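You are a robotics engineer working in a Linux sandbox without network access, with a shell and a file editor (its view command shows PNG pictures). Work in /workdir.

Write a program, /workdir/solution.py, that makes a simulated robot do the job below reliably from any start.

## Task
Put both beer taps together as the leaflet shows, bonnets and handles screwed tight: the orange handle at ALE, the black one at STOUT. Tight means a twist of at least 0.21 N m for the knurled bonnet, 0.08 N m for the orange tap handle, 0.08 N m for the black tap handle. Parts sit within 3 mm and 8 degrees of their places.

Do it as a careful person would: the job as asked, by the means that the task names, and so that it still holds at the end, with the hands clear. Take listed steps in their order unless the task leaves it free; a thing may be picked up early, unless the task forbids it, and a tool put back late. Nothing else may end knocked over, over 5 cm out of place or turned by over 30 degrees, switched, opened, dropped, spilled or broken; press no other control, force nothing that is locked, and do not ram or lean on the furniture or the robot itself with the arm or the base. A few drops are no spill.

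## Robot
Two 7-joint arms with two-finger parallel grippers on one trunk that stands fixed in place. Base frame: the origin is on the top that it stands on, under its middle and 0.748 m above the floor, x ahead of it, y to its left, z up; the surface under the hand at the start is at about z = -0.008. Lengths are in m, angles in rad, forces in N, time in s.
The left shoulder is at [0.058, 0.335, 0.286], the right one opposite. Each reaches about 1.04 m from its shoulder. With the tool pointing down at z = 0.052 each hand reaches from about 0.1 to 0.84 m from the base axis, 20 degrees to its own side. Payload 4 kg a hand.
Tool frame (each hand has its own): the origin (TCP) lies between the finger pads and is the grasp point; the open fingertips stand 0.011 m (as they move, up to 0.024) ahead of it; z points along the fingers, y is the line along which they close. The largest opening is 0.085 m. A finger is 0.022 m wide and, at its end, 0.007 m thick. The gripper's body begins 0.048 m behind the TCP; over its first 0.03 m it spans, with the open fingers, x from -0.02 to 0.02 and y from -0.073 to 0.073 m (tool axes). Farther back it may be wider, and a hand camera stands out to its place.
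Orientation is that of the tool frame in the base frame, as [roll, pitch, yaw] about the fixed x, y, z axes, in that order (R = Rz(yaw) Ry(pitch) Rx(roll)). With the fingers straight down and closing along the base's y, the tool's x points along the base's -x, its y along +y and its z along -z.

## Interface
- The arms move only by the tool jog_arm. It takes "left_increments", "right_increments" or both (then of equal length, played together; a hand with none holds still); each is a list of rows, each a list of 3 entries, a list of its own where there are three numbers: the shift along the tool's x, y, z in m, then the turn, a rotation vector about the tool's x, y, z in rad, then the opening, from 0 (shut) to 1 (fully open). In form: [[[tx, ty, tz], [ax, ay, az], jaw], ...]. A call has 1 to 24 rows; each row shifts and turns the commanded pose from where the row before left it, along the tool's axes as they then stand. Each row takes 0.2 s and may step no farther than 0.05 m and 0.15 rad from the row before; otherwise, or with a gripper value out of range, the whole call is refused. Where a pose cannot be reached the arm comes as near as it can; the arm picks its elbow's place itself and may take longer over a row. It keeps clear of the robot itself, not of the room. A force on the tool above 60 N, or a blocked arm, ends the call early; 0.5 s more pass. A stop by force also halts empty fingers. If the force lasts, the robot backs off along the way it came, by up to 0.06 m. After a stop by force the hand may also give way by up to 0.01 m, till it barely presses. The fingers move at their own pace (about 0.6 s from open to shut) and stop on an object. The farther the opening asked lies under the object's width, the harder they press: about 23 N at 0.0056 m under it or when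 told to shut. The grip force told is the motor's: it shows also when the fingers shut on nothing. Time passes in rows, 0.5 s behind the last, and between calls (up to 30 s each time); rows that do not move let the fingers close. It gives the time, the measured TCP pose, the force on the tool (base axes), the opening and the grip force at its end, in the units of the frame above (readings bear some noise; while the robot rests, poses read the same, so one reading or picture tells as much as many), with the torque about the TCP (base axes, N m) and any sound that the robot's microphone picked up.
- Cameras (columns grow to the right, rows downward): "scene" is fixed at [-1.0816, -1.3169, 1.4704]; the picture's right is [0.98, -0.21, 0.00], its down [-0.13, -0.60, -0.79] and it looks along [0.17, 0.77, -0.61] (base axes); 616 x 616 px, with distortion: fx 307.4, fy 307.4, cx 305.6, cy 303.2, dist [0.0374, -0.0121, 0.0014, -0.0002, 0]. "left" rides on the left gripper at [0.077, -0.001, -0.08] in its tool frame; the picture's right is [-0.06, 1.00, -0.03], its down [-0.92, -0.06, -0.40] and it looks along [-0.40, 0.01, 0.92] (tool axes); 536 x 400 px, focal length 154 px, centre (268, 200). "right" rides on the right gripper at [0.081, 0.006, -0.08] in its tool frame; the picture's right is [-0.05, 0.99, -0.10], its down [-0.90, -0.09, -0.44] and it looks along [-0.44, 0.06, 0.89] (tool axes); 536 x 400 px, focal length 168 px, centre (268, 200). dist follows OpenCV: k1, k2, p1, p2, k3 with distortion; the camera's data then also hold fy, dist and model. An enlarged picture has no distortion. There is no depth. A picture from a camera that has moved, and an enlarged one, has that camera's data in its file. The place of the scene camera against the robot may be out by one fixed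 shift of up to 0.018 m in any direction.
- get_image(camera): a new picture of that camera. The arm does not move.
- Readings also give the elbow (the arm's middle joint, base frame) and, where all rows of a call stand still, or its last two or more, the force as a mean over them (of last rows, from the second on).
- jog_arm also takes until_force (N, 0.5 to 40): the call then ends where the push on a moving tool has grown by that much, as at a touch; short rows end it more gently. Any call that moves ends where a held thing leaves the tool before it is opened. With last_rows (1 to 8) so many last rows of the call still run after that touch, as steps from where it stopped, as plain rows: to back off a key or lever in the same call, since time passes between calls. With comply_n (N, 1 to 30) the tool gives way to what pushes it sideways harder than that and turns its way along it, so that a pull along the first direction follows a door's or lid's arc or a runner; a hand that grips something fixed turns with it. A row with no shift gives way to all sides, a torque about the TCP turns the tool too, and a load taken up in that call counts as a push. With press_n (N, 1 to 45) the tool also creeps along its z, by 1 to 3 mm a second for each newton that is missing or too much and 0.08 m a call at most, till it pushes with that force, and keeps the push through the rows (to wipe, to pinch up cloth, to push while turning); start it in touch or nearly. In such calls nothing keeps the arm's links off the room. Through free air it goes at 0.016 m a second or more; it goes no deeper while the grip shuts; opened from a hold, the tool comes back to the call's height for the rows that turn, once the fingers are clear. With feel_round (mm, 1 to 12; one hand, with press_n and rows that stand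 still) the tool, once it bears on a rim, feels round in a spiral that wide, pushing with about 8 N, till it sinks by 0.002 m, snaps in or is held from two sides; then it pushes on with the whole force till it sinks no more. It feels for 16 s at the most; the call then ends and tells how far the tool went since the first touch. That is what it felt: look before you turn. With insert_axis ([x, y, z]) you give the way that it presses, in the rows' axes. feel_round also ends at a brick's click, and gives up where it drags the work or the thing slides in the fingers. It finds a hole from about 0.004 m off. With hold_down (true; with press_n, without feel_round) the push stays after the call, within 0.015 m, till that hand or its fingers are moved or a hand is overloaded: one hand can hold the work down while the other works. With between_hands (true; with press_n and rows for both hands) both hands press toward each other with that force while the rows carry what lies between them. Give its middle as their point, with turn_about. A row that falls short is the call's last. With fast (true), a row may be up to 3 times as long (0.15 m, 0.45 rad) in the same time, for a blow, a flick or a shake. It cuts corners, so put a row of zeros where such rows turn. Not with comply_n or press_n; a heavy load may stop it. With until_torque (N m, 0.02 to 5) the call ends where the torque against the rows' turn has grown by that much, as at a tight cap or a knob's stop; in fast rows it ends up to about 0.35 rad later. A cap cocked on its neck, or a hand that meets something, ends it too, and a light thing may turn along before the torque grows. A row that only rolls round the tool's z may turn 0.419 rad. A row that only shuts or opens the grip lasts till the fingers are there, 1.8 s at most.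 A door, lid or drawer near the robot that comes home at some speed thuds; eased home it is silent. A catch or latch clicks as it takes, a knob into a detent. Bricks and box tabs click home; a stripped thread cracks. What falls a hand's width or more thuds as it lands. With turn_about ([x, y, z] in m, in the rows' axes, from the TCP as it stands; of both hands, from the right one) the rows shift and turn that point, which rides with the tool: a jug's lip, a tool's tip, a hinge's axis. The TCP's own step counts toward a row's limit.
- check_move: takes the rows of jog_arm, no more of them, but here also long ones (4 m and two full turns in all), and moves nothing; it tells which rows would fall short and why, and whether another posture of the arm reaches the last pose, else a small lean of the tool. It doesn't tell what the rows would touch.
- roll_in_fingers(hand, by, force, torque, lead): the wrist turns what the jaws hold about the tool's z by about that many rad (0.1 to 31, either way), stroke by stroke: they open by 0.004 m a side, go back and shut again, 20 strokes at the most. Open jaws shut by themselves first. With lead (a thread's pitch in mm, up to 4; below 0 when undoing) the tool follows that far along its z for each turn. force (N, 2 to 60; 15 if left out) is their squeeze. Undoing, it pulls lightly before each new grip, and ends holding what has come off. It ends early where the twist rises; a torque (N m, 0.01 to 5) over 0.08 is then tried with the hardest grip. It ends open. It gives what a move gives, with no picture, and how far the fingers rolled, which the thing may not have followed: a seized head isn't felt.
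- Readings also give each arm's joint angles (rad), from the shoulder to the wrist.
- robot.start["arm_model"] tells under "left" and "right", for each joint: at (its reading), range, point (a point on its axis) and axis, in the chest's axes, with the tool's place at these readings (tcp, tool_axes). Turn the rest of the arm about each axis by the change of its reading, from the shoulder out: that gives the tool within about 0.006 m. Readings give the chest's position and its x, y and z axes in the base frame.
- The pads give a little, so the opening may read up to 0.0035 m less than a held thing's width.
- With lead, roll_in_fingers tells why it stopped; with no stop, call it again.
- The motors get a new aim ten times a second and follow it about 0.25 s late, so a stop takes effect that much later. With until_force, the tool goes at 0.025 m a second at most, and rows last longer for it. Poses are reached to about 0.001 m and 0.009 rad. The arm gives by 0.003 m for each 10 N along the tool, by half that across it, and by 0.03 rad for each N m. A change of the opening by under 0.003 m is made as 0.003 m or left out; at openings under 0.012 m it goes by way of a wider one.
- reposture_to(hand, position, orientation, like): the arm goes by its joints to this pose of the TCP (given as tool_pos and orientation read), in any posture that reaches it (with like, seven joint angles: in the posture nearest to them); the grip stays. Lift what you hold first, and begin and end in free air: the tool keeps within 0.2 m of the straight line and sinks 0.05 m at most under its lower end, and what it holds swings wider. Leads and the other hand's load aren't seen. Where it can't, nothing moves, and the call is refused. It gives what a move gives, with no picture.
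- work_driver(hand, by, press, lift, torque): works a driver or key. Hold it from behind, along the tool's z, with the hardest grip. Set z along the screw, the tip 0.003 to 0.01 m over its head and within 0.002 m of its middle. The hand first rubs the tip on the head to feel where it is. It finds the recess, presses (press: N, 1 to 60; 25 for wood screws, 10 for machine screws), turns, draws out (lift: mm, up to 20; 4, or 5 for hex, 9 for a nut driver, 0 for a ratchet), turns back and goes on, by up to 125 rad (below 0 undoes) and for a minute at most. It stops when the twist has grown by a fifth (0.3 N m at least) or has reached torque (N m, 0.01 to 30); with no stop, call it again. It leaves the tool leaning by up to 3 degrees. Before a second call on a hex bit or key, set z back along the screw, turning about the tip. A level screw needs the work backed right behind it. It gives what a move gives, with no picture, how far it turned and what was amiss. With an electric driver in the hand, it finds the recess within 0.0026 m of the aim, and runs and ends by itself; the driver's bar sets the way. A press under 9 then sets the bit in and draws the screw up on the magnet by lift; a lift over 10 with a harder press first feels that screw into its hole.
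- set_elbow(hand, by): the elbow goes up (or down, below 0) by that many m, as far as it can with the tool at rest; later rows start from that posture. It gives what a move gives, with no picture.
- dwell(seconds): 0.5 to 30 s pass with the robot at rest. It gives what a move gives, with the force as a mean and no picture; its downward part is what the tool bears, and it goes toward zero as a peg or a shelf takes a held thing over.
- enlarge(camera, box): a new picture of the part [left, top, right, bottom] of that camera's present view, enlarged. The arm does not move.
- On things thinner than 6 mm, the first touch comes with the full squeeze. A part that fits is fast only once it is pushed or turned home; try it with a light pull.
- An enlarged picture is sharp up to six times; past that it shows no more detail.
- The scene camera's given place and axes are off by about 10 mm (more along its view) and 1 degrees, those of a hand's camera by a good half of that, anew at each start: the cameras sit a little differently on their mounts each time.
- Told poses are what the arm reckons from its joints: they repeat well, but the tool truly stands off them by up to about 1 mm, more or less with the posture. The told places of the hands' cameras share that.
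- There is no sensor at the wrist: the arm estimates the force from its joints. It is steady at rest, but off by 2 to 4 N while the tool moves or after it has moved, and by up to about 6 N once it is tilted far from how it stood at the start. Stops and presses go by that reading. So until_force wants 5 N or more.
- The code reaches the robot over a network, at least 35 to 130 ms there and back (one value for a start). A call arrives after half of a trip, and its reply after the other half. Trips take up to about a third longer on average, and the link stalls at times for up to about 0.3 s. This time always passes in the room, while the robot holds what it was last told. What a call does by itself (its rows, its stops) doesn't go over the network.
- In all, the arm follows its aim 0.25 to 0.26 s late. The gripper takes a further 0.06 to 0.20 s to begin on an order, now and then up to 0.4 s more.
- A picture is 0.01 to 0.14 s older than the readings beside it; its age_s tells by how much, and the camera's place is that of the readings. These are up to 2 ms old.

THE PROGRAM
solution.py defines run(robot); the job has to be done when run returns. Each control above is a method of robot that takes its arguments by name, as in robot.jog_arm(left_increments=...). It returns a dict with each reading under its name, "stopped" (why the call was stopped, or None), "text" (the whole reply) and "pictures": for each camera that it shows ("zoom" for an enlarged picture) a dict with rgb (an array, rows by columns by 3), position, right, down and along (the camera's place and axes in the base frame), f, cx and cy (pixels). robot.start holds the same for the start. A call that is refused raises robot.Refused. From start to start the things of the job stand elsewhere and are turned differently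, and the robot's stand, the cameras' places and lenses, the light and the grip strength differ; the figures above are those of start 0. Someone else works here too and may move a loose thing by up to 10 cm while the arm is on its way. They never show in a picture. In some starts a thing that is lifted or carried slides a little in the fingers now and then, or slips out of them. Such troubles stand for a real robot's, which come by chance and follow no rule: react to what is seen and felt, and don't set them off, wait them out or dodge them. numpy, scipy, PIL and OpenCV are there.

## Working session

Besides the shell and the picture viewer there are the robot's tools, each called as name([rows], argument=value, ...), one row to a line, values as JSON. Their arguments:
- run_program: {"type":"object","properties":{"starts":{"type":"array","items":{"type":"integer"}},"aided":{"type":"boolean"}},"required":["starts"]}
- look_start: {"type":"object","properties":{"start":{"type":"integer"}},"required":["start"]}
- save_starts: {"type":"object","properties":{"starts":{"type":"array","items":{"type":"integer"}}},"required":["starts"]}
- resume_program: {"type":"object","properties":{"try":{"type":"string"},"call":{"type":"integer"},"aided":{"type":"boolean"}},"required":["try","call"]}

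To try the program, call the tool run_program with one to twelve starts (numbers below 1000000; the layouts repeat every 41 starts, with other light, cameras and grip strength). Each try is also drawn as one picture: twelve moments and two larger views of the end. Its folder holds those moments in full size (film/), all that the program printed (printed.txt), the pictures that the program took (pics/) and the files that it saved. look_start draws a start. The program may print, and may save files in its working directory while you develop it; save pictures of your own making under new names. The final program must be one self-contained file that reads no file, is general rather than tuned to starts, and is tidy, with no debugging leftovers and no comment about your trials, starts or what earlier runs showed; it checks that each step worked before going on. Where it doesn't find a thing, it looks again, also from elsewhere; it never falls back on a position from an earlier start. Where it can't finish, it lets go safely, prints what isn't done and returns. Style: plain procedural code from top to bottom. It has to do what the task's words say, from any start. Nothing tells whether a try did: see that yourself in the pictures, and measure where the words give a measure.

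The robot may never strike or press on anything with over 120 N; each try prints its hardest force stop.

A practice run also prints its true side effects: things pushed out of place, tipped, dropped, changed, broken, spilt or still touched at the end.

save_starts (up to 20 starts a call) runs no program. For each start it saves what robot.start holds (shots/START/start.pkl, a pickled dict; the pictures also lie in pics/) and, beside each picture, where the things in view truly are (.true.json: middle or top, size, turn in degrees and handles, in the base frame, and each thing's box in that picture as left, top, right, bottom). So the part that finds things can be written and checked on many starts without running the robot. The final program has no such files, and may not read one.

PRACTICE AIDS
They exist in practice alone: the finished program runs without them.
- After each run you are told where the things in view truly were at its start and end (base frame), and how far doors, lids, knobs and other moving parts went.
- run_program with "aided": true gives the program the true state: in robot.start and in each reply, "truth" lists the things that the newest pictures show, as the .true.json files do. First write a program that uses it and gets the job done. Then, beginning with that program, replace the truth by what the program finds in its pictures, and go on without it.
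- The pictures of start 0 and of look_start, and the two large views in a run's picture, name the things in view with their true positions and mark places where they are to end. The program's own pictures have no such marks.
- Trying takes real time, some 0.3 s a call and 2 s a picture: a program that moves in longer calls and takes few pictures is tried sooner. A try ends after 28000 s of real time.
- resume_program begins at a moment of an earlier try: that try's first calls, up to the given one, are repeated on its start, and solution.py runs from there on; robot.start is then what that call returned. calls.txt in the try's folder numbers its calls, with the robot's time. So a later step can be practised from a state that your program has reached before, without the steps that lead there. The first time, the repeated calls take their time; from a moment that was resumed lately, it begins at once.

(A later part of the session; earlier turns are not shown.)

```bash
cd /workdir; cat src/a_head.py src/b_shapes.py
```

```text
"""Puts two beer taps together: levers, washers, bonnets, collars, then handles.

Things are found by fitting their outlines to the edges in the hand cameras'
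pictures. Lengths are in m unless a table says mm; a pose is (position, axes).
"""
from types import SimpleNamespace as Record

import cv2
import numpy as np
from scipy.optimize import least_squares
from scipy.spatial.transform import Rotation

MM = 0.001
X, Y, Z = np.eye(3)
HANDS = ("left", "right")
SIDE = {"left": 1, "right": -1}
OTHER = {"left": "right", "right": "left"}
DOWN = np.diag([-1.0, 1.0, -1.0])
WIDEST = 0.085


# ---------------------------------------------------------------- geometry

def unit(v):
    return v / np.maximum(np.linalg.norm(v, axis=-1, keepdims=True), 1e-12)


def length(v):
    return np.linalg.norm(v, axis=-1)


def turn(vector):
    return Rotation.from_rotvec(vector).as_matrix()


def turn_between(axes, other):
    """The rotation vector, in the first axes, that leads to the other axes."""
    return Rotation.from_matrix(axes.T @ other).as_rotvec()


def angle(a, b):
    return np.arctan2(length(np.cross(a, b)), np.sum(a * b, axis=-1))


def angle_about(axis, a, b):
    return np.arctan2(np.sum(np.cross(a, b) * axis, axis=-1), np.sum(a * b, axis=-1))


def swing(a, b):
    """The shortest rotation from one direction to another."""
    axis = np.cross(a, b)
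    if length(axis) < 1e-9:
        axis = np.cross(a, X if abs(a[0]) < 0.9 else Y)
    return turn(unit(axis) * angle(a, b))


def compose(a, b):
    return a[0] + a[1] @ b[0], a[1] @ b[1]


def invert(a):
    return -a[1].T @ a[0], a[1].T


def shifted(pose, by):
    return pose[0] + by, pose[1]


def box(pose, low, high, size=MM):
    """A solid is (middle, axes, half sizes, whether it is a cylinder)."""
    low, high = np.array(low) * size, np.array(high) * size
    return pose[0] + pose[1] @ (low + high) / 2, pose[1], np.abs(high - low) / 2, False


def rod(pose, start, end, radius, size=MM):
    a, b = (pose[0] + pose[1] @ np.array(p) * size for p in (start, end))
    half = np.array([radius * size, radius * size, length(b - a) / 2])
    return (a + b) / 2, swing(Z, unit(b - a)), half, True


def distance(solids, points):
    """Signed distance from each point to the nearest solid, up to 0.09 m."""
    flat = points.reshape(-1, 3).astype(np.float32)
    best = np.full(len(flat), 0.09, np.float32)
    for middle, axes, half, is_round in solids:
        extent = np.abs(axes) @ half + 0.09
        near = np.flatnonzero(np.abs(flat[:, 1] - middle[1]) < extent[1])
        for k in (0, 2):
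            near = near[np.abs(flat[near, k] - middle[k]) < extent[k]]
        local = np.abs((flat[near] - middle) @ axes)
        out = local - half
        if is_round:
            out[:, 0] = np.hypot(local[:, 0], local[:, 1]) - half[0]
            out[:, 1] = -1
        found = length(np.maximum(out, 0)) + np.minimum(out.max(axis=1), 0)
        best[near] = np.minimum(best[near], found)
    return best.reshape(points.shape[:-1])


def hidden(solids, eye, points):
    """For each point, whether a solid lies between it and the eye."""
    if not solids:
        return np.zeros(len(points), bool)
    middle, axes, half, is_round = (np.array(column) for column in zip(*solids))
    start = np.einsum("si,sij->sj", eye - middle, axes)[:, None]
    ray = (points - eye) @ axes + 1e-12
    a, b = (-half[:, None] - start) / ray, (half[:, None] - start) / ray
    enter, leave = np.minimum(a, b).max(axis=2), np.maximum(a, b).min(axis=2)
    square = np.sum(ray[..., :2] ** 2, axis=2)
    nearest = -np.sum(ray[..., :2] * start[..., :2], axis=2) / square
    chord = nearest ** 2 - (np.sum(start[..., :2] ** 2, axis=2) - half[:, :1] ** 2) / square
    chord = np.where(is_round[:, None], np.sqrt(np.maximum(chord, 0)), np.inf)
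    enter, leave = np.maximum(enter, nearest - chord), np.minimum(leave, nearest + chord)
    short_of = 1 - 3 * MM / length(points - eye)
    return np.any((enter > 0) & (enter < np.minimum(leave, short_of)), axis=0)


# ---------------------------------------------------------------- shapes, in mm

# Cross sections (radius, height) of the turned parts, about their middles, as fitted.
BALL = [(6.6 * np.sin(a), -11.0 + 6.6 * np.cos(a)) for a in np.linspace(0.65, 2.6, 7)]
HANDLE = [(0.1, 52.5), (6.5, 52.5), (10.2, 50.0), (12.6, 46.5), (13.5, 42.0), (13.2, 34.0),
          (10.7, 0.0), (8.9, -22.0), (9.3, -35.0), (9.2, -35.05), (9.2, -52.5), (4.1, -52.5)]
SECTION = {
    "lever": [(0.1, 30.0), (3.0, 30.0), (4.0, 28.6), *BALL, (0.1, -17.6)],
    "washer": [(4.35, -2.5), (4.35, 2.5), (9.8, 2.5), (9.8, -2.5)],
    "bonnet": [(4.85, 5.5), (4.85, 8.5), (14.0, 8.5), (14.6, 7.5), (14.7, -8.5),
               (10.2, -8.5), (10.2, 5.5)],
    "collar": [(4.35, -5.0), (4.35, 5.0), (9.0, 5.0), (9.0, -5.0)],
    "orange handle": HANDLE,
    "black handle": HANDLE,
}
HALF_HEIGHT = {kind: max(z for _, z in section) for kind, section in SECTION.items()}
HANDLES = ("orange handle", "black handle")

# The stand's axes: origin in the middle of its label, x toward the back plate.
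PLATE = 5.0
NECKS = np.array([(67.6, 59.4, 85.0), (67.6, -59.4, 85.0)])

# A drying board's axes: origin in the middle of its top, x along its length.
BOARD = 18.0
BOARD_SEAT = {"lever": np.array([-45.0, 30.0, 18.6]), "washer": np.array([-55.0, -30.0, 10.0])}

BASE = np.zeros(3), np.eye(3)
ROBOT_BODY = [rod(BASE, (0, 0, -20), (0, 0, 55), 55), box(BASE, (-120, -35, 40), (72, 35, 80)),
              rod(BASE, (0, 0, 60), (-150, 0, 720), 32), box(BASE, (-180, -70, 720), (-30, 70, 880)),
              *(rod(BASE, (60, y, -20), (60, y, 345), 60) for y in (330, -330))]


def rectangle(x0, x1, y0, y1, z, step=3.0):
    """Points and tangents along a level rectangle's sides, short of the corners."""
    corners = np.array([(x0, y0, z), (x1, y0, z), (x1, y1, z), (x0, y1, z)], float)
    return joined([line(a, b, step, 4.0) for a, b in zip(corners, np.roll(corners, -1, axis=0))])


def line(a, b, step, inset=0.0):
    a, b = np.array(a, float), np.array(b, float)
    along = np.linspace(inset, length(b - a) - inset, max(int(length(b - a) / step), 2))
    return a + along[:, None] * unit(b - a), np.tile(unit(b - a), (len(along), 1))


def circle(radius, height, count=48):
    around = np.arange(count) * 2 * np.pi / count
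    cos, sin = np.cos(around)[:, None], np.sin(around)[:, None]
    return radius * (cos * X + sin * Y) + height * Z, cos * Y - sin * X


def joined(curves):
    return tuple(np.vstack(column) for column in zip(*curves))


def turned_outline(section, eye):
    """The rims and flanks of a turned part that show from the eye."""
    corners = np.array(section)
    sides = np.roll(corners, -1, axis=0) - corners
    normals = unit(sides[:, ::-1] * [-1, 1])
    step = max(1.0, np.ptp(corners[:, 1]) / 55)
    away, bearing = np.hypot(eye[0], eye[1]) + 1e-6, np.arctan2(eye[1], eye[0])
    curves = []
    for k, (radius, height) in enumerate(corners):
        faces = [n for n in (normals[k - 1], normals[k]) if n[0] > -0.5]
        if normals[k - 1] @ normals[k] < 0.85 and radius > 1:
            points, tangents = circle(radius, height, max(int(5 * radius / step), 28))
            outward = (points[:, :2] @ eye[:2]) / radius - radius
            shows = np.any([n[0] * outward + n[1] * (eye[2] - height) > 0 for n in faces], axis=0)
            curves.append((points[shows], tangents[shows]))
        if normals[k, 0] > 0.3:
            cos = (radius - normals[k, 1] / normals[k, 0] * (eye[2] - height)) / away
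            count = round(length(sides[k]) / step * away / length(eye))
            if abs(cos) < 0.97 and count:
                flank = corners[k] + (np.arange(count)[:, None] + 0.5) / count * sides[k]
                for around in (bearing - np.arccos(cos), bearing + np.arccos(cos)):
                    plane = np.array([(np.cos(around), np.sin(around), 0), Z])
                    curves.append((flank @ plane, np.tile(unit(sides[k]) @ plane, (count, 1))))
    return joined(curves)


def outline(kind, eye):
    """Points and tangents of the edges that a thing shows to an eye, in its own axes."""
    if kind == "label":
        return joined([rectangle(-12.5, 12.5, y, y + 75.8, 0, 2) for y in (-96, 20.2)])
    if kind == "stand":
        return joined([rectangle(-17, 137, -108.5, 108.5, 0), rectangle(118.5, 127.5, -100, 100, 88)])
    if kind == "board":
        return rectangle(-85, 85, -60, 60, 0)
    if kind == "neck":
        return joined([circle(9.75, 0), circle(7.12, 0)])
    return turned_outline(SECTION[kind], eye)


def solids_of(thing):
    """The room that a thing takes up."""
    boxes, rods = [], []
    if thing.kind == "stand":
        boxes = [((-17, -108.5, -PLATE), (137, 108.5, 0)), ((118.5, -100, 0), (127.5, 100, 88))]
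        for x, y, z in NECKS:
            rods += [((44, y, 62), (118, y, 62), 13), ((97, y, 62), (118, y, 62), 18),
                     ((110, y, 62), (118, y, 62), 22), ((x, y, 62), (x, y, z), 10),
                     ((54, y, 52), (35, y, 35), 6), ((35, y, 38), (34, y, 12), 6)]
    elif thing.kind == "board":
        boxes = [((-85, -60, -BOARD), (85, 60, 0))]
        rods = [((40, 30, 0), (40, 30, 12), 3.6), ((-55, -30, 0), (-55, -30, 7.4), 7)]
    elif thing.kind == "lever":
        boxes = [((-6, -2, -30), (6, 2, -15))]
        rods = [((0, 0, -6), (0, 0, 30), 4), ((0, 0, -15), (0, 0, -7), 6.6)]
    elif thing.kind in HANDLES:
        rods = [((0, 0, -52.5), (0, 0, -12), 9.3), ((0, 0, -12), (0, 0, 15), 11.2),
                ((0, 0, 15), (0, 0, 51), 13.3)]
    else:
        half = HALF_HEIGHT[thing.kind]
        rods = [((0, 0, -half), (0, 0, half), max(r for r, _ in SECTION[thing.kind]))]
    return ([box(thing.pose, *corners, thing.size) for corners in boxes]
            + [rod(thing.pose, *ends, thing.size) for ends in rods])


def fingertip(gap):
    """How far the fingertips stand ahead of the TCP."""
    return np.interp(gap, [0, 0.017, 0.034, 0.043, 0.06, 0.085],
                     [0.024, 0.0242, 0.0231, 0.0221, 0.0191, 0.0112])


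def finger_boxes(gap):
    face, tip = gap / 2 / MM, fingertip(gap) / MM
    one = [((-11, face, tip - 38), (11, face + 7, tip)),
           ((-9, face + 7, tip - 38), (9, face + 14, tip - 7)),
           ((-16, face, tip - 55), (16, face + 20, tip - 38)),
           ((-12, face + 20, tip - 55), (12, face + 35, tip - 44)),
           ((-20, face, -48), (20, face / 2 + 55, tip - 55))]
    return [np.array(corners) * [1, side, 1] for corners in one for side in (1, -1)]


HAND_BOXES = [((-20, -70, -92), (20, 70, -48)), ((37, -22, -122), (108, 22, -68)),
              ((-56, -20, -116), (-30, 20, -74)), ((35, -48, -162), (78, 48, -132))]


def hand_solids(pose, gap):
    return ([box(pose, *corners) for corners in finger_boxes(gap) + HAND_BOXES]
            + [rod(pose, (0, 0, -92), (0, 0, -350), 45)])


def hand_balls(gap):
    """Balls (x, y, z, radius), in m and tool axes, that cover the hand."""
    balls = [np.array([(0, 0, z, 44) for z in range(-125, -300, -30)] + [(0, 0, -310, 62)])]
    for k, corners in enumerate(finger_boxes(gap) + HAND_BOXES):
        step, radius = (5.6, 0) if k < 4 else (12, 1) if k < 8 else (20, 4)
        ticks = [np.linspace(a, b, int(abs(b - a) / step) + 2) for a, b in zip(*corners)]
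        grid = np.stack(np.meshgrid(*ticks), axis=-1).reshape(-1, 3)
        on_face = np.isclose(grid, corners[0]) | np.isclose(grid, corners[1])
        grid = grid[(on_face.sum(axis=1) > 1) | np.isclose(grid[:, 2], corners[1][2])]
        balls.append(np.column_stack([grid, np.full(len(grid), radius)]))
    return np.vstack(balls) * MM
```

```bash
cd /workdir; cat src/c_arms.py
```

```text
# ---------------------------------------------------------------- the arms

UPPER_ARM, FOREARM, WRIST_TO_TCP = 0.4208, 0.3143, 0.3095


def shoulder(hand):
    return np.array([0.06, 0.33 * SIDE[hand], 0.2858])


def posture(hand, place, axes):
    """Joint angles and elbow with which an arm reaches tool poses, elbow up.

    The angles are those of the left arm; the right one's rolling joints read negated.
    """
    pointing = axes[..., 2]
    span = place - WRIST_TO_TCP * pointing - shoulder(hand)
    far = np.clip(length(span), 0.12, UPPER_ARM + FOREARM - 1e-6)
    out = unit(span * [1, 1, 0])
    lean = angle(span, Z) - np.arccos((UPPER_ARM ** 2 + far ** 2 - FOREARM ** 2) / (2 * UPPER_ARM * far))
    upper = np.sin(lean)[..., None] * out + np.cos(lean)[..., None] * Z
    fore = unit(span - UPPER_ARM * upper)
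    hinge = unit(np.cross(fore, pointing))
    joints = [-np.arctan2(out[..., 1], out[..., 0]), lean, 0 * lean, angle(upper, fore),
              angle_about(fore, np.cross(Z, out), hinge), angle(fore, pointing),
              angle_about(pointing, hinge, -axes[..., 1])]
    return np.stack(joints, axis=-1), shoulder(hand) + UPPER_ARM * upper


def slack(hand, place, axes):
    """How far, in rad, the arm stays from its nearest joint stop at tool poses."""
    joints = posture(hand, place, axes)[0]
    low = np.array([-2.4, -1.5, -1.0, 0.25, -2.6, 0.12, -3.1])
    high = np.array([2.4, 2.1, 1.0, 2.53, 2.6, 2.02, 3.1])
    return np.minimum(joints - low, high - joints).min(axis=-1)


def rolled(hand, place, pointing, roll):
    """Tool axes that point as asked, with the last joint at this roll."""
    sideways = unit(np.cross(pointing, [0.6, 0.0, 0.8]))
    axes = np.stack([np.cross(sideways, pointing), sideways, pointing], axis=-1)
    missing = roll - posture(hand, place, axes)[0][..., 6]
    return axes @ turn(missing[..., None] * Z)


def tool_pose(job, arm):
    return (np.array(job.reading[arm.hand + "_tool_pos"]),
            Rotation.from_euler("xyz", job.reading[arm.hand + "_orientation"]).as_matrix())


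def finger_gap(job, arm):
    return job.reading[arm.hand + "_finger_gap"]


def wrist_roll(job, arm):
    return SIDE[arm.hand] * job.reading[arm.hand + "_joint angles"][6]


def carried(job, arm):
    """The part in a hand, with its pose in the base frame."""
    return Record(**{**vars(arm.load), "pose": compose(tool_pose(job, arm), arm.load.pose)})


def arm_solids(job, arm):
    pose = tool_pose(job, arm)
    elbow = np.array(job.reading[arm.hand + "_elbow"])
    wrist = pose[0] - WRIST_TO_TCP * pose[1][:, 2]
    links = [rod(BASE, a, b + 0.05 * unit(b - a), 0.055, 1)
             for a, b in ((shoulder(arm.hand), elbow), (elbow, wrist))]
    return links + hand_solids(pose, finger_gap(job, arm))


def scenery(job, but=None):
    things = [thing for thing in job.things if thing is not but]
    return job.fixed + [solid for thing in things for solid in solids_of(thing)]


def obstacles(job, arm, but=None):
    return scenery(job, but) + job.keep_out + arm_solids(job, job.arms[OTHER[arm.hand]])


def clearance(hand, solids, places, axes, gap, load=None):
    """Least distance from the hand, its load and the forearm to the solids, for each pose."""
    balls = hand_balls(gap)
    if load:
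        radius = max(r for r, _ in SECTION[load.kind]) * load.size
        reach = max(HALF_HEIGHT[load.kind] * load.size - radius, 0)
        along = np.linspace(-reach, reach, 7)[:, None] * load.pose[1][:, 2]
        radius = min(radius, HALF_HEIGHT[load.kind] * load.size)
        balls = np.vstack([balls, np.column_stack([load.pose[0] + along, np.full(7, radius)])])
    points = places[:, None] + balls[:, :3] @ axes.transpose(0, 2, 1)
    wrists = (places - WRIST_TO_TCP * axes[..., 2])[:, None]
    elbows = posture(hand, places, axes)[1][:, None]
    forearms = wrists + np.linspace(0.15, 1, 6)[:, None] * (elbows - wrists)
    return np.minimum((distance(solids, points) - balls[:, 3]).min(axis=1),
                      distance(solids, forearms).min(axis=1) - 0.055)


def stacked(poses):
    return np.array([pose[0] for pose in poses]), np.array([pose[1] for pose in poses])


def straight(start, goal, step=0.045):
    """Poses, a row apart, on the straight way from one pose to another."""
    twist = turn_between(start[1], goal[1])
    count = int(max(length(goal[0] - start[0]) / step, length(twist) / 0.14)) + 1
    return [(start[0] + t * (goal[0] - start[0]), start[1] @ turn(t * twist))
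            for t in np.arange(1, count + 1) / count]


def rows_for(arm, poses):
    opening = float(np.clip(arm.gap / WIDEST, 0, 1))
    return [[(a[1].T @ (b[0] - a[0])).tolist(), turn_between(a[1], b[1]).tolist(), opening]
            for a, b in zip([arm.aim] + poses, poses)]


def jog(job, arm, poses, **options):
    """Takes a hand through poses that lie a row apart. Tells why it stopped early, if it did."""
    for first in range(0, len(poses), 24):
        some = poses[first:first + 24]
        job.reading = job.robot.jog_arm(**{arm.hand + "_increments": rows_for(arm, some)}, **options)
        arm.aim, reached = some[-1], tool_pose(job, arm)
        short = (length(reached[0] - arm.aim[0]) > 5 * MM
                 or length(turn_between(reached[1], arm.aim[1])) > 0.04)
        if short or job.reading["stopped"] or "press_n" in options:
            arm.aim = reached
        if job.reading["stopped"] or (short and "press_n" not in options):
            return job.reading["stopped"] or "fell short"
    return None


def move(job, arm, goal, step=0.045, **options):
    return jog(job, arm, straight(arm.aim, goal, step) + [goal], **options)


def settle(job, arm, goal):
    """Moves to a pose in free air and takes out what the arm misses it by."""
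    stop = move(job, arm, goal)
    for _ in range(3):
        reached = tool_pose(job, arm)
        if stop or (length(reached[0] - goal[0]) < 0.35 * MM
                    and length(turn_between(reached[1], goal[1])) < 0.006):
            break
        arm.aim = reached
        stop = move(job, arm, goal)
    return stop


def set_gap(job, arm, gap):
    arm.gap = gap
    jog(job, arm, [arm.aim] * 2)


def crossing(job, arm, start, goal, curved):
    """Poses from one pose to another on which the wrist never rolls through its stop."""
    t = np.linspace(0, 1, 400)[:, None]
    places = start[0] + t * (goal[0] - start[0])
    if curved:
        out = (places - shoulder(arm.hand)) * [1, 1, 0]
        radius = length(out[0]) + t * (length(out[-1]) - length(out[0]))
        places += unit(out) * (radius + curved * np.sin(np.pi * t)) - out
    first, last = (posture(arm.hand, *pose)[0][6] for pose in (start, goal))
    first += 2 * np.pi * round((wrist_roll(job, arm) - first) / (2 * np.pi))
    pointing = unit(start[1][:, 2] + t * (goal[1][:, 2] - start[1][:, 2]))
    axes = rolled(arm.hand, places, pointing, first + t[:, 0] * (last - first))
    twists = Rotation.from_matrix(axes[:-1].transpose(0, 2, 1) @ axes[1:]).magnitude()
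    rows = np.maximum(length(np.diff(places, axis=0)) / 0.04, twists / 0.12)
    if rows.max() > 0.24:
        return None
    total = np.cumsum(rows)
    marks = np.linspace(0, total[-1], int(total[-1]) + 2)[1:-1]
    return [(places[k], axes[k]) for k in np.searchsorted(total, marks)] + [goal]


def routes(job, arm, goal):
    """Ways to a pose, up, across and down, that clear everything; the lowest first."""
    solids = obstacles(job, arm)
    gap = max(arm.gap, finger_gap(job, arm))

    def room(poses):
        return clearance(arm.hand, solids, *stacked(poses), gap, arm.load).min()

    tight = min(room([arm.aim, goal]) - 1.5 * MM, 5 * MM)
    lowest = min(arm.aim[0][2], goal[0][2])
    for height in [lowest] + [h for h in np.arange(0.12, 0.5, 0.05) if h > lowest]:
        up, over = (shifted(pose, max(height - pose[0][2], 0) * Z) for pose in (arm.aim, goal))
        rise, fall = straight(arm.aim, up, 0.01), straight(over, goal, 0.01)
        if room(rise + fall) < tight:
            continue
        for curved in (0, 0.001, 0.08):
            across = crossing(job, arm, up, over, curved)
            if not across or posture(arm.hand, *stacked(across))[0][:, 3].max() > 2.52:
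                continue
            between = [pose for a, b in zip([up] + across, across) for pose in straight(a, b, 0.012)]
            if room(between) > 12 * MM:
                yield straight(arm.aim, up) + across + straight(over, goal)


def can_follow(job, arm, poses):
    every = -(-len(poses) // 22)
    rows = rows_for(arm, poses[:-2][::every] + poses[-2:])
    try:
        return "fall short" not in job.robot.check_move(**{arm.hand + "_increments": rows})["text"]
    except job.robot.Refused:
        return False


def travel(job, arm, goal, onward=()):
    """Takes a hand to a pose by a clear way, if the poses onward are in reach too."""
    for _, poses in zip(range(3), routes(job, arm, goal)):
        if can_follow(job, arm, poses + list(onward)):
            return not jog(job, arm, poses + [goal] * 2)
    return False


def reposture(job, arm, pose):
    """Goes to a pose by the joints, into the posture with the elbow up."""
    like = posture(arm.hand, *pose)[0] * np.resize([SIDE[arm.hand], 1], 7)
    try:
        job.reading = job.robot.reposture_to(
            hand=arm.hand, position=pose[0].tolist(), like=like.tolist(),
            orientation=Rotation.from_matrix(pose[1]).as_euler("xyz").tolist())
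    except job.robot.Refused:
        return travel(job, arm, pose)
    arm.aim = tool_pose(job, arm)
    return not job.reading["stopped"]


def ready_pose(job, arm):
    place = np.array([0.33, 0.25 * SIDE[arm.hand], 0.4])
    return place, rolled(arm.hand, place, -Z, np.clip(wrist_roll(job, arm), -2.5, 2.5))


def park(job, arm):
    """Lifts an arm high over its own column, out of the other's way."""
    if not arm.parked:
        travel(job, arm, ready_pose(job, arm))
        place = np.array([0.47, 0.33 * SIDE[arm.hand], 0.8])
        arm.parked = reposture(job, arm, (place, rolled(arm.hand, place, unit(X - 0.2 * Z), 0.0)))


def wake(job, arm):
    if arm.parked:
        arm.parked = not reposture(job, arm, ready_pose(job, arm))


def use(job, arm):
    park(job, job.arms[OTHER[arm.hand]])
    wake(job, arm)
```

```bash
cd /workdir; cat src/d_vision.py src/e_look.py; cat dev/off.py
```

```text
# ---------------------------------------------------------------- fitting outlines

def make_view(picture, lens, blockers):
    """A picture, the tool pose it was taken from, and the solids in its way."""
    told = picture["position"], np.column_stack([picture[k] for k in ("right", "down", "along")])
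    image = cv2.GaussianBlur(np.sqrt(picture["rgb"].astype(np.float32) + 8), (0, 0), 0.7)
    view = Record(rgb=picture["rgb"], f=picture["f"], lens=lens, blockers=blockers,
                  centre=np.array([picture["cx"], picture["cy"]]) - 0.5,
                  tool=compose(told, invert(lens.told)), image=image)
    view.grain = float(np.median(length(cv2.Sobel(image, -1, 1, 0, scale=0.125)))) + 0.01
    return view


def eye_of(view):
    return compose(view.tool, view.lens.pose)


def project(view, points):
    eye, axes = eye_of(view)
    local = (points - eye) @ axes
    return local[..., :2] / np.maximum(local[..., 2:], MM) * view.f + view.centre


def in_picture(view, pixels, border=2):
    height, width = view.image.shape[:2]
    u, v = pixels[..., 0], pixels[..., 1]
    return (u > border) & (v > border) & (u < width - 1 - border) & (v < height - 1 - border)


def sample(image, pixels):
    pixels = np.clip(pixels, -1, 9999).astype(np.float32)
    return cv2.remap(image, pixels, None, cv2.INTER_LINEAR, borderMode=cv2.BORDER_REPLICATE)


def edges_near(view, thing, reach, solids):
    """Looks for edges across a thing's outline, up to reach m to each side of it."""
    eye = eye_of(view)[0]
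    place, axes = thing.pose
    points, tangents = outline(thing.kind, axes.T @ (eye - place) / thing.size)
    points, tangents = place + points @ axes.T * thing.size, tangents @ axes.T
    pixels = project(view, points)
    seen = in_picture(view, pixels)
    if seen.sum() >= 8:
        seen[seen] = ~hidden(solids + view.blockers, eye, points[seen])
    if seen.sum() < 8:
        return None
    points, pixels = points[seen], pixels[seen]
    along = unit(project(view, points + 1e-5 * tangents[seen]) - pixels)
    across = along[:, ::-1] * [1, -1]
    span = int(np.clip(reach * view.f / length(place - eye), 2, 60)) + 2
    steps = np.arange(-span, span + 0.25, 0.5)
    line = pixels[:, None] + steps[:, None] * across[:, None]
    before, on, after = (sample(view.image, line + k * along[:, None]) for k in (-1.5, 0, 1.5))
    profile = (before + on + after) / 3
    rise = length(profile[:, 2:] - profile[:, :-2])
    slant = length(after - before)[:, 2:-2] / 3
    left, peak, right = rise[:, :-2], rise[:, 1:-1], rise[:, 2:]
    strength = peak ** 2 / (peak ** 2 + 8 * slant ** 2 + (2 * view.grain) ** 2)
    strength *= (peak > left) & (peak >= right) & (peak > 0.35 * cv2.dilate(peak, np.ones((1, 13))))
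    if thing.kind == "label":
        strength *= np.sum(profile[:, 3:-1] - profile[:, 1:-3], axis=2) < 0
    offset = steps[2:-2] + 0.25 * (right - left) / np.maximum(2 * peak - left - right, 1e-6)
    best = np.argsort(-strength, axis=1)[:, :5]
    return Record(view=view, points=points, pixels=pixels, across=across, share=seen.mean(),
                  offset=np.take_along_axis(offset, best, 1), seen=seen,
                  strength=np.take_along_axis(strength, best, 1),
                  zoom=view.f / length(place - eye))


def pull(edges, spread):
    """How far, in pixels, and how firmly the edges draw each outline point."""
    spread = max(spread * edges.zoom, 0.7)
    weight = edges.strength ** 2 * np.exp(-0.5 * np.minimum(edges.offset / spread, 30) ** 2)
    offset = np.sum(weight * edges.offset, axis=1) / (weight.sum(axis=1) + 1e-9)
    return offset, weight.max(axis=1)


def pixel_slope(edges):
    """Pixels across the outline for each m that its points move."""
    eye, axes = eye_of(edges.view)
    local = (edges.points - eye) @ axes
    depth = local[:, 2:]
    lean = np.sum(edges.across * local[:, :2], axis=1, keepdims=True) / depth
    return np.hstack([edges.across, -lean]) * (edges.view.f / depth) @ axes.T


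def fit(thing, views, reach, freedom, solids=()):
    """Moves a thing's outline onto the edges in the views and gives the fitted copy.

    freedom tells how far its place (3), turn (3) and size (1) may be out, in base
    axes. The copy's score tells what share of its outline lies on an edge.
    """
    thing = Record(**vars(thing))
    freedom = np.array(freedom) + 1e-9
    total = np.zeros(7)
    spreads = [reach * 0.6 ** k for k in range(1, 12) if reach * 0.6 ** k > 0.15 * MM]
    for spread in spreads[:1] + spreads + [0.15 * MM] * 2:
        found = [edges_near(view, thing, 2.5 * spread, list(solids)) for view in views]
        found = [edges for edges in found if edges]
        views = [edges.view for edges in found]
        normal, drive = np.diag(freedom ** -2), -total / freedom ** 2
        for edges in found:
            offset, weight = pull(edges, spread)
            slope, arm = pixel_slope(edges), edges.points - thing.pose[0]
            rows = np.column_stack([slope, np.cross(arm, slope), np.sum(arm * slope, axis=1)])
            weight = weight / max(spread * edges.zoom, 0.7) ** 2
            normal += rows.T @ (rows * weight[:, None])
            drive += rows.T @ (weight * offset)
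        step = np.linalg.solve(normal, drive)
        total += step
        thing.pose = thing.pose[0] + step[:3], turn(step[3:6]) @ thing.pose[1]
        thing.size *= 1 + step[6]
    thing.seen = sum(edges.share for edges in found)
    thing.score = sum(np.sqrt(pull(edges, 0.25 * MM)[1]).mean() * edges.share
                      for edges in found) / (thing.seen + 0.1)
    return thing


def calibrate(lens, sightings):
    """Corrects a camera's place on its hand from (view, label fitted in it) pairs.

    Gives the label as that hand sees it.
    """
    first = sightings[0][1]
    marks = np.array([(x, y, 0) for x in (-12, 12) for y in (-90, -20, 20, 90)])
    seen = [project(view, label.pose[0] + marks @ label.pose[1].T * label.size)
            for view, label in sightings]
    doubt = np.array([5 * MM] * 3 + [0.01] * 3 + [0.02] * 3 + [0.1, 0.05])

    def apply(unknown):
        change = unknown * doubt
        lens.pose = compose(lens.told, (change[:3], turn(change[3:6])))
        heading = np.arctan2(first.pose[1][1, 0], first.pose[1][0, 0]) + change[9]
        return Record(kind="label", pose=(first.pose[0] + change[6:9], turn(heading * Z)),
                      size=first.size * (1 + change[10]))

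    def misfit(unknown):
        label = apply(unknown)
        points = label.pose[0] + marks @ label.pose[1].T * label.size
        gaps = [(project(view, points) - pixels).ravel() / view.f / 0.002
                for (view, _), pixels in zip(sightings, seen)]
        return np.concatenate(gaps + [0.3 * unknown])

    best = least_squares(misfit, np.zeros(11), loss="soft_l1")
    best = least_squares(misfit, best.x, loss="cauchy")
    label = apply(best.x)
    label.misfit = np.percentile(np.abs(best.fun), 75)
    return label


# ---------------------------------------------------------------- taking pictures

def snap(job, arm, window=None):
    """A new view from a hand's camera: all that it shows, or a window enlarged."""
    if window is None:
        picture = job.robot.get_image(camera=arm.hand)["pictures"][arm.hand]
    else:
        window = [int(round(edge)) for edge in window]
        picture = job.robot.enlarge(camera=arm.hand, box=window)["pictures"]["zoom"]
    fingers = finger_boxes(finger_gap(job, arm)) + HAND_BOXES[:1]
    blockers = [box(tool_pose(job, arm), *corners) for corners in fingers]
    return make_view(picture, arm.lens, blockers + arm_solids(job, job.arms[OTHER[arm.hand]]))


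def whole_view(arm, pose):
    return Record(tool=pose, lens=arm.lens, f=arm.lens.f, centre=arm.lens.frame / 2)


def snap_at(job, arm, thing, margin=0.01):
    """An enlarged view of where a thing is thought to be."""
    view = whole_view(arm, tool_pose(job, arm))
    place, axes = thing.pose
    points = outline(thing.kind, axes.T @ (eye_of(view)[0] - place) / thing.size)[0]
    points = place + points @ axes.T * thing.size
    pixels = project(view, (points[:, None] + margin * np.array([X, -X, Y, -Y])).reshape(-1, 3))
    frame = arm.lens.frame
    half = frame / 2 * np.clip((np.ptp(pixels, axis=0) / frame).max(), 1 / 6, 0.9)
    middle = np.clip((pixels.min(axis=0) + pixels.max(axis=0)) / 2, half, frame - half)
    return snap(job, arm, [*(middle - half), *(middle + half)])


def go_look(job, arm, thing, far, roll=None, not_from=(), steep=0.3):
    """Takes a camera to about this far from a thing, with a free line of sight.

    It looks about steep rad off the vertical, and not from the given directions.
    """
    target = thing.pose[0] + HALF_HEIGHT.get(thing.kind, 0) * thing.size * abs(thing.pose[1][2, 2]) * Z
    out = unit((target - shoulder(arm.hand)) * [1, 1, 0])
    sights = np.array([turn(bearing * Z) @ turn(slope * Y) @ Z for slope in (0.15, 0.35, 0.55, 0.75)
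                       for bearing in np.arange(12) * np.pi / 6])
    turns = np.array([turn(lean * np.cross(Z, out)) @ turn(yaw * Z) @ DOWN
                      for lean in (0, -0.35, 0.35, 0.7) for yaw in np.arange(18) * np.pi / 9])
    sight, axes = np.tile(sights, (len(turns), 1)), np.repeat(turns, len(sights), axis=0)
    ray = np.einsum("ni,nij->nj", -sight, axes)
    usable = (ray[:, 0] > -0.4) & (ray[:, 0] < 0.15) & (np.abs(ray[:, 1]) < 0.45)
    blocked = [hidden(scenery(job, thing), target + far * s, target[None])[0] for s in sights]
    usable &= ~np.tile(blocked, len(turns))
    solids = obstacles(job, arm)
    for extra in (0, 0.07, 0.16):
        places = target + (far + extra) * sight - axes @ arm.lens.pose[0]
        rolls = posture(arm.hand, places, axes)[0][:, 6]
        cost = 3 * np.abs(angle(sight, Z) - steep) + 3 * angle(axes[..., 2], -Z)
        cost += length(places - arm.aim[0])
        cost += 0.5 * np.abs(rolls - wrist_roll(job, arm)) if roll is None else 3 * np.abs(rolls - roll)
        for direction in not_from:
            cost += 10 * np.maximum(0.6 - angle(sight, direction), 0)
        order = np.flatnonzero(usable & (slack(arm.hand, places, axes) > 0.08))
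        order = order[np.argsort(cost[order])][:200]
        order = order[clearance(arm.hand, solids, places[order], axes[order], arm.gap, arm.load) > 0.016]
        if any(travel(job, arm, (places[k], axes[k])) for k in order[:30:6]):
            return True
    return False


def from_above(view, middle, half, step, heading=0.0):
    """Points of a level square about a middle, and their pixels in the view."""
    ticks = np.arange(-half, half + step / 2, step)
    axes = turn(heading * Z)
    points = middle + ticks[None, :, None] * axes[:, 0] + ticks[:, None, None] * axes[:, 1]
    return points, project(view, points)


# ---------------------------------------------------------------- finding the stand

def label_guesses(view):
    """Likely poses of the label: an orange and a black field on a light strip."""
    step = 2.5 * MM
    points, pixels = from_above(view, eye_of(view)[0] * [1, 1, 0], 0.55, step)
    image = sample(view.image, pixels) * in_picture(view, pixels)[..., None]
    blue, orange = image[..., 2], image[..., 0] - image[..., 2]
    y, x = np.mgrid[-42:43, -42:43] * step / MM
    guesses = []
    for heading in np.arange(0, 2 * np.pi, 0.06):
        deep = np.abs(np.cos(heading) * x + np.sin(heading) * y)
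        left = np.cos(heading) * y - np.sin(heading) * x
        strip = ((deep < 16) & (np.abs(left) < 102)).astype(np.float32)
        field = np.clip(np.minimum(12.5 - deep, 38 - np.abs(np.abs(left) - 58)) / 4 + 0.5, 0, 1)
        field *= 1 - 0.35 * np.clip(np.minimum(8 - deep, 28 - np.abs(np.abs(left) - 58)) / 4 + 0.5, 0, 1)
        score = 1
        for channel, pattern in ((blue, -field), (orange, field * (left > 0))):
            mean = strip / strip.sum()
            pattern = (pattern - np.sum(pattern * mean)) * strip
            pattern *= mean / np.sqrt(np.sum(pattern ** 2 * mean))
            spread = cv2.filter2D(channel ** 2, -1, mean) - cv2.filter2D(channel, -1, mean) ** 2
            score *= np.maximum(cv2.filter2D(channel, -1, pattern), 0) / np.sqrt(np.abs(spread) + 0.05)
        guesses.append((score.max(), (points.reshape(-1, 3)[score.argmax()], turn(heading * Z))))
    guesses.sort(key=lambda guess: -guess[0])
    return [Record(kind="label", pose=pose, size=MM, score=score) for score, pose in guesses]


import glob,pickle,time,sys,os,json
for f in sorted(glob.glob('/workdir/src/*.py')): exec(compile(open(f).read(),f,'exec'))
np.set_printoptions(precision=4,suppress=True,linewidth=170)
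def load(run):
    d=pickle.load(open(f'{run}/data.pkl','rb'))
    files=[f for f in sorted(glob.glob(f'{run}/pics/*.png')) if '/000_' not in f]
    assert len(files)==len(d['pics'])
    lens={};views=[]
    for f,c in zip(files,d['pics']):
        c['rgb']=cv2.imread(f)[...,::-1].copy();h=c['hand']
        if h not in lens:
            t=compose(invert((c['p'],c['R'])),(c['position'],np.column_stack([c[k] for k in('right','down','along')])))
            lens[h]=Record(told=t,pose=t)
        v=make_view(c,lens[h],[]);v.tag=c['tag'];v.hand=h;views.append(v)
    return d,lens,views
def draw(view,things,half=None,out=260,solids=[],dots=True):
    P=[]
    for t in things:
        e=edges_near(view,t,0.001,solids)
        if e: P.append(np.c_[e.pixels,pull(e,0.25*MM)[1]])
    if not P: return None
    P=np.vstack(P);c=(P[:,:2].min(0)+P[:,:2].max(0))/2
    half=half or np.ptp(P[:,:2],axis=0).max()*0.65+6
    k=out/2/half
    im=cv2.warpAffine(view.rgb[...,::-1],np.array([[k,0,out/2-k*c[0]],[0,k,out/2-k*c[1]]]),(out,out),flags=cv2.INTER_CUBIC)
    im=(255*(im/255.)**0.7).astype(np.uint8)
    if dots:
      for u,v,w in P:
        x,y=int(round(out/2+k*(u-c[0]))),int(round(out/2+k*(v-c[1])))
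        if 0<=x<out-1 and 0<=y<out-1: im[y:y+2,x:x+2]=(255,255,0) if w>0.25 else (255,0,255)
    return im
def mosaic(ims,cols,name='v.png'):
    ims=[i for i in ims if i is not None]
    while len(ims)%cols: ims.append(0*ims[0])
    cv2.imwrite('/workdir/'+name,np.vstack([np.hstack(ims[i:i+cols]) for i in range(0,len(ims),cols)]))
def calib_all(d,lens,views):
    L,a=d['label'];out={}
    for h in HANDS:
        V=[v for v in views if v.hand==h and v.tag=='calib']
        t=Record(kind='label',pose=(L,turn(Z*a)),size=MM)
        for it in range(2):
            S=[]
            for v in V:
                u=fit(t,[v],0.012 if it==0 else 0.003,[.01,.01,.01,0,0,.1,0])
                u=fit(u,[v],0.002,[.01,.01,.01,0.02,0.02,.1,0]);S.append((v,u))
            t=calibrate(lens[h],S)
        out[h]=t
    return out
def plane(v,o,ex,ey,x0,x1,y0,y1,res,grid=5):
    "picture of the plane o+x*ex+y*ey (mm), y up"
    xs=np.arange(x0,x1,res);ys=np.arange(y1,y0,-res)
    P=o+(xs[None,:,None]*ex+ys[:,None,None]*ey)*MM
    im=cv2.remap(v.rgb[...,::-1],project(v,P).astype(np.float32),None,cv2.INTER_CUBIC)
    im=(255*(im/255.)**0.6).astype(np.uint8)
    if grid:
      for x in range(int(np.ceil(x0/grid))*grid,int(x1),grid):
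        for y in range(int(np.ceil(y0/grid))*grid,int(y1),grid):
            p=(int(round((x-x0)/res)),int(round((y1-y)/res)))
            cv2.circle(im,p,1,(255,255,0),-1)
            if x-grid<x0 and y%(2*grid)==0: cv2.putText(im,str(y),p,0,.35,(255,255,0))
            if y-grid<y0 and x%(2*grid)==0: cv2.putText(im,str(x),p,0,.35,(255,255,0))
    return im
```

```bash
cd /workdir; top -bn1 | head -15; kill -- -$(cat /tmp/bash_jobs.1000/ac9f92497c9a/pid); cat dev/lab.py; cat dev/lib0.py; cat dev/t4.py
```

```text
top - 18:51:51 up 38 min,  0 users,  load average: 1.21, 1.00, 0.66
Tasks: 83 total, 2 running, 81 sleep, 0 d-sleep, 0 stopped, 0 zombie
%Cpu(s): 51.2 us,  0.0 sy,  0.0 ni, 48.8 id,  0.0 wa,  0.0 hi,  0.0 si,  0.0 st 
MiB Mem :   3984.7 total,   3421.7 free,    370.9 used,    411.3 buff/cache     
MiB Swap:      0.0 total,      0.0 free,      0.0 used.   3613.9 avail Mem 

  PID USER      PR  NI    VIRT    RES    SHR S  %CPU  %MEM     TIME+ COMMAND
 2041 agent     20   0  608636 139436  54388 R  98.8   3.4  10:28.29 python3.13
    1 root      10 -10   65552  12964   9968 S   0.0   0.3   0:07.97 process_a+
    2 root      20   0       0      0      0 S   0.0   0.0   0:00.00 kthreadd
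    3 root      20   0       0      0      0 S   0.0   0.0   0:00.00 pool_work+
    4 root       0 -20       0      0      0 I   0.0   0.0   0:00.00 kworker/R+
    5 root       0 -20       0      0      0 I   0.0   0.0   0:00.00 kworker/R+
    6 root       0 -20       0      0      0 I   0.0   0.0   0:00.00 kworker/R+
    7 root       0 -20       0      0      0 I   0.0   0.0   0:00.00 kworker/R+
from off import *
for s in range(40):
    d=pickle.load(open(f'shots/{s}/start.pkl','rb'))
    t=time.time()
    L=Record(told=BASE,pose=BASE)
    o=sorted(sum((label_guesses(make_view(d['pictures'][h],L,[])) for h in HANDS),[]),key=lambda o:-o.score)
    o2=[x for x in o if length(x.pose[0]-o[0].pose[0])>0.04]
    print(s,'%.2f'%o[0].score,o[0].pose[0][:2].round(2),'%.2f'%turn_between(np.eye(3),o[0].pose[1])[2],'next %.2f'%o2[0].score,end=' | ' if s%3<2 else '\n')
print(time.time()-t)
import numpy as np, cv2, pickle, json, time
from scipy.spatial.transform import Rotation as Rot

DOWN = np.array([[-1.0, 0, 0], [0, 1, 0], [0, 0, -1]])
S = {}
def rz(a): return Rot.from_rotvec([0, 0, a]).as_matrix()
def ry(a): return Rot.from_rotvec([0, a, 0]).as_matrix()
def rx(a): return Rot.from_rotvec([a, 0, 0]).as_matrix()
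def note(r):
    S['r'] = r
    return r
def pose(h):
    r = S['r']
    return np.array(r[h + '_tool_pos']), Rot.from_euler('xyz', r[h + '_orientation']).as_matrix()
def rows_to(p0, R0, p1, R1, jaw, step=0.045, turn=0.14):
    w = Rot.from_matrix(R0.T @ R1).as_rotvec()
    n = max(1, int(np.ceil(max(np.linalg.norm(p1 - p0) / step, np.linalg.norm(w) / turn))))
    rows = []
    R = R0
    for i in range(n):
        rows.append([(R.T @ (p1 - p0) / n).tolist(), (w / n).tolist(), float(jaw)])
        R = R @ Rot.from_rotvec(w / n).as_matrix()
    return rows
def go(robot, h, p, R, jaw=1, step=0.045, **kw):
    p0, R0 = pose(h)
    rows = rows_to(p0, R0, np.array(p, float), R, jaw, step)
    while rows:
        r = note(robot.jog_arm(**{h + '_increments': rows[:24]}, **kw))
        rows = rows[24:]
        if r['stopped']:
            print('STOP', r['stopped']); break
    p1, R1 = pose(h)
    print('go', h, np.round(p, 4), 'err', np.round(p1 - p, 4), np.round(Rot.from_matrix(R.T @ R1).as_rotvec(), 3), r[h + '_joint angles'], r['clock'])
    return r
def mount(robot, h):
    r = robot.start; c = r['pictures'][h]
    p = np.array(r[h + '_tool_pos']); R = Rot.from_euler('xyz', r[h + '_orientation']).as_matrix()
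    return R.T @ (c['position'] - p), R.T @ np.array([c['right'], c['down'], c['along']]).T, c['f']
def zoom(robot, h, X, k, tag=''):
    t, C, f = mount(robot, h)
    p, R = pose(h)
    q = (R @ C).T @ (np.array(X) - p - R @ t)
    u, v = 268 + f * q[0] / q[2], 200 + f * q[1] / q[2]
    w, hh = 268 / k, 200 / k
    u = np.clip(u, w, 536 - w); v = np.clip(v, hh, 400 - hh)
    r = robot.enlarge(camera=h, box=[int(round(a)) for a in (u - w, v - hh, u + w, v + hh)])
    S.setdefault('pics', []).append(dict(tag=tag, hand=h, p=p, R=R, **r['pictures']['zoom']))
    return r['pictures']['zoom']
def aim(robot, h, X, R, dist, jaw=1):
    "put X on the line from the camera along the tool's z"
    t, C, f = mount(robot, h)
    return go(robot, h, np.array(X) - R @ (t + np.array([-0.02, 0, dist])), R, jaw)
def dump():
    pickle.dump(S.get('pics'), open('pics.pkl', 'wb'))
def shot(robot, h, box, tag):
    if box is None: c = robot.get_image(camera=h)['pictures'][h]; r = {}
    else: r = robot.enlarge(camera=h, box=box); c = r['pictures']['zoom']
    for t in r.get('truth', []): S.setdefault('truth', {})[(t['name'], tuple(t['centre']))] = t
    p, R = pose(h)
    S.setdefault('pics', []).append(dict(tag=tag, hand=h, p=p, R=R, **c))
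    return c
def mv(robot, h, p, R):
    cp, cR = S['cmd'][h]
    rows = rows_to(cp, cR, np.array(p, float), R, 1) + [[[0, 0, 0], [0, 0, 0], 1]] * 2
    while rows:
        r = note(robot.jog_arm(**{h + '_increments': rows[:24]})); rows = rows[24:]
    p1, R1 = pose(h)
    S['cmd'][h] = np.array(p, float), R
    e = np.linalg.norm(p1 - p), np.linalg.norm(Rot.from_matrix(R.T @ R1).as_rotvec())
    if e[0] > 0.002 or e[1] > 0.015 or r['stopped']:
        print(h, np.round(p, 3), 'short', np.round(e, 3), r[h + '_joint angles'], r['stopped'])
        S['cmd'][h] = p1, R1
def project(c, X):
    q = (X - c['position']) @ np.array([c['right'], c['down'], c['along']]).T
    return q[..., :2] / np.maximum(q[..., 2:], 1e-3) * c['f'] + [c['cx'] - .5, c['cy'] - .5]
def find_label(pics):
    res = 0.002
    xs = np.arange(0.0, 0.7, res); ys = np.arange(-0.45, 0.45, res)
    X = np.stack(np.broadcast_arrays(xs[None, :], ys[:, None], -0.002), -1)
    best = (-1,)
    for c in pics:
        uv = project(c, X).astype(np.float32)
        im = cv2.remap(c['rgb'], uv[..., 0], uv[..., 1], cv2.INTER_LINEAR).astype(np.float32)
        F = np.dstack([np.log(im.mean(2) + 20), 2 * np.log((im[..., 0] + 20) / (im[..., 1] + 20))])
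        g = np.arange(-52, 53) * res
        for a in np.arange(0, 2 * np.pi, 0.07):
            u = np.cos(a) * g[None] + np.sin(a) * g[:, None]; v = -np.sin(a) * g[None] + np.cos(a) * g[:, None]
            def m(k): return cv2.filter2D(F, -1, (k / k.sum()).astype(np.float32))
            A = m((abs(u) < .011) & (abs(v - .0585) < .037)); B = m((abs(u) < .011) & (abs(v + .0585) < .037)); C = m((abs(u) < .012) & (abs(v) < .018))
            D = m((abs(u - .017) < .003) & (abs(v) < .095))
            sc = np.minimum(np.minimum(A[..., 1] - np.maximum(C[..., 1], B[..., 1]), A[..., 1] - D[..., 1]), np.minimum(C[..., 0] - B[..., 0], 2 * (D[..., 0] - B[..., 0]))) - abs(C[..., 1] - B[..., 1])
            sc += 0.3 * (C[..., 0] - B[..., 0] + A[..., 1] - C[..., 1])
            i = np.unravel_index(sc.argmax(), sc.shape)
            if sc[i] > best[0]: best = (sc[i], X[i], a)
    return best
def shot(robot, h, box, tag):
    if box is None: c = robot.get_image(camera=h)['pictures'][h]; r = {}
    else: r = robot.enlarge(camera=h, box=box); c = r['pictures']['zoom']
    for t in r.get('truth', []): S.setdefault('truth', {})[(t['name'], tuple(t['centre']))] = t
    p, R = pose(h)
    S.setdefault('pics', []).append(dict(tag=tag, hand=h, p=p, R=R, **c))
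    return c
def mv(robot, h, p, R):
    cp, cR = S['cmd'][h]
    rows = rows_to(cp, cR, np.array(p, float), R, 1) + [[[0, 0, 0], [0, 0, 0], 1]] * 2
    while rows:
        r = note(robot.jog_arm(**{h + '_increments': rows[:24]})); rows = rows[24:]
    p1, R1 = pose(h)
    S['cmd'][h] = np.array(p, float), R
    e = np.linalg.norm(p1 - p), np.linalg.norm(Rot.from_matrix(R.T @ R1).as_rotvec())
    if e[0] > 0.002 or e[1] > 0.015 or r['stopped']:
        print(h, np.round(p, 3), 'short', np.round(e, 3), r[h + '_joint angles'], r['stopped'])
        S['cmd'][h] = p1, R1
def run(robot):
    note(robot.start)
    S['cmd'] = {h: pose(h) for h in ('left', 'right')}
    sg = dict(left=1, right=-1)
    for h in sg: mv(robot, h, [*pose(h)[0][:2], 0.35], DOWN)
    for h in sorted(sg, key=lambda h: sg[h] * pose(h)[0][1]): mv(robot, h, [0.30, 0.15 * sg[h], 0.35], DOWN)
    sc, L, a = find_label([shot(robot, h, None, 'wide') for h in sg])
    print('label', sc, L, a)
    def tiles(h):
        for x in (92, 266):
            for y in (0, 128): shot(robot, h, [x, y, x + 178, y + 133], 'survey')
    for h in sg: mv(robot, h, [0.30, 0.32 * sg[h], 0.35], rz(0.2 * sg[h]) @ DOWN); tiles(h)
    for h in sg:
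        s = sg[h]
        mv(robot, h, [0.47, 0.2 * s, 0.35], DOWN); tiles(h)
        mv(robot, h, [0.30 if s > 0 else 0.42, 0.03 * s, 0.35], DOWN); tiles(h)
        t, C, f = mount(robot, h)
        az = np.arctan2(L[1] - 0.33 * s, L[0] + 0.05 - 0.06)
        for roll, tilt, dx, dy, z in ((2.3, 0, 0, 0, 0.26), (1.2, 0.3, 0.02, 0.06, 0.3), (0, 0, 0.1, 0, 0.27), (-1.2, -0.3, 0.04, -0.06, 0.3), (-2.3, 0, 0.03, 0, 0.26), (-0.4, 0, 0.1, 0.1, 0.26), (1.5, 0, 0.03, -0.1, 0.26)):
            R = rz(az) @ ry(-tilt) @ rz(np.pi - s * roll) @ DOWN
            cam = L + [dx, dy * s, z]
            mv(robot, h, cam - R @ t, R)
            p, R = pose(h)
            cc = dict(position=p + R @ t, f=f, cx=268, cy=200, **dict(zip(('right', 'down', 'along'), (R @ C).T)))
            uv = project(cc, L + np.array([[x, y, 0] for x in (-.02, .02) for y in (-.11, .11)] + [[.06, y, .08] for y in (-.07, .07)]) @ rz(a).T)
            box = np.r_[np.clip(uv.min(0), 0, [450, 330]), np.clip(uv.max(0), 80, [536, 400])]
            shot(robot, h, [int(b) for b in box], 'calib')
        mv(robot, h, [0.30, 0.15 * s, 0.35], DOWN)
        mv(robot, h, [0.30, 0.34 * s, 0.35], rz(0.4 * s) @ DOWN)
    for c in S['pics']: del c['rgb']
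    pickle.dump(dict(pics=S['pics'], truth=list(S['truth'].values()), label=(L, a)), open('data.pkl', 'wb'))
```

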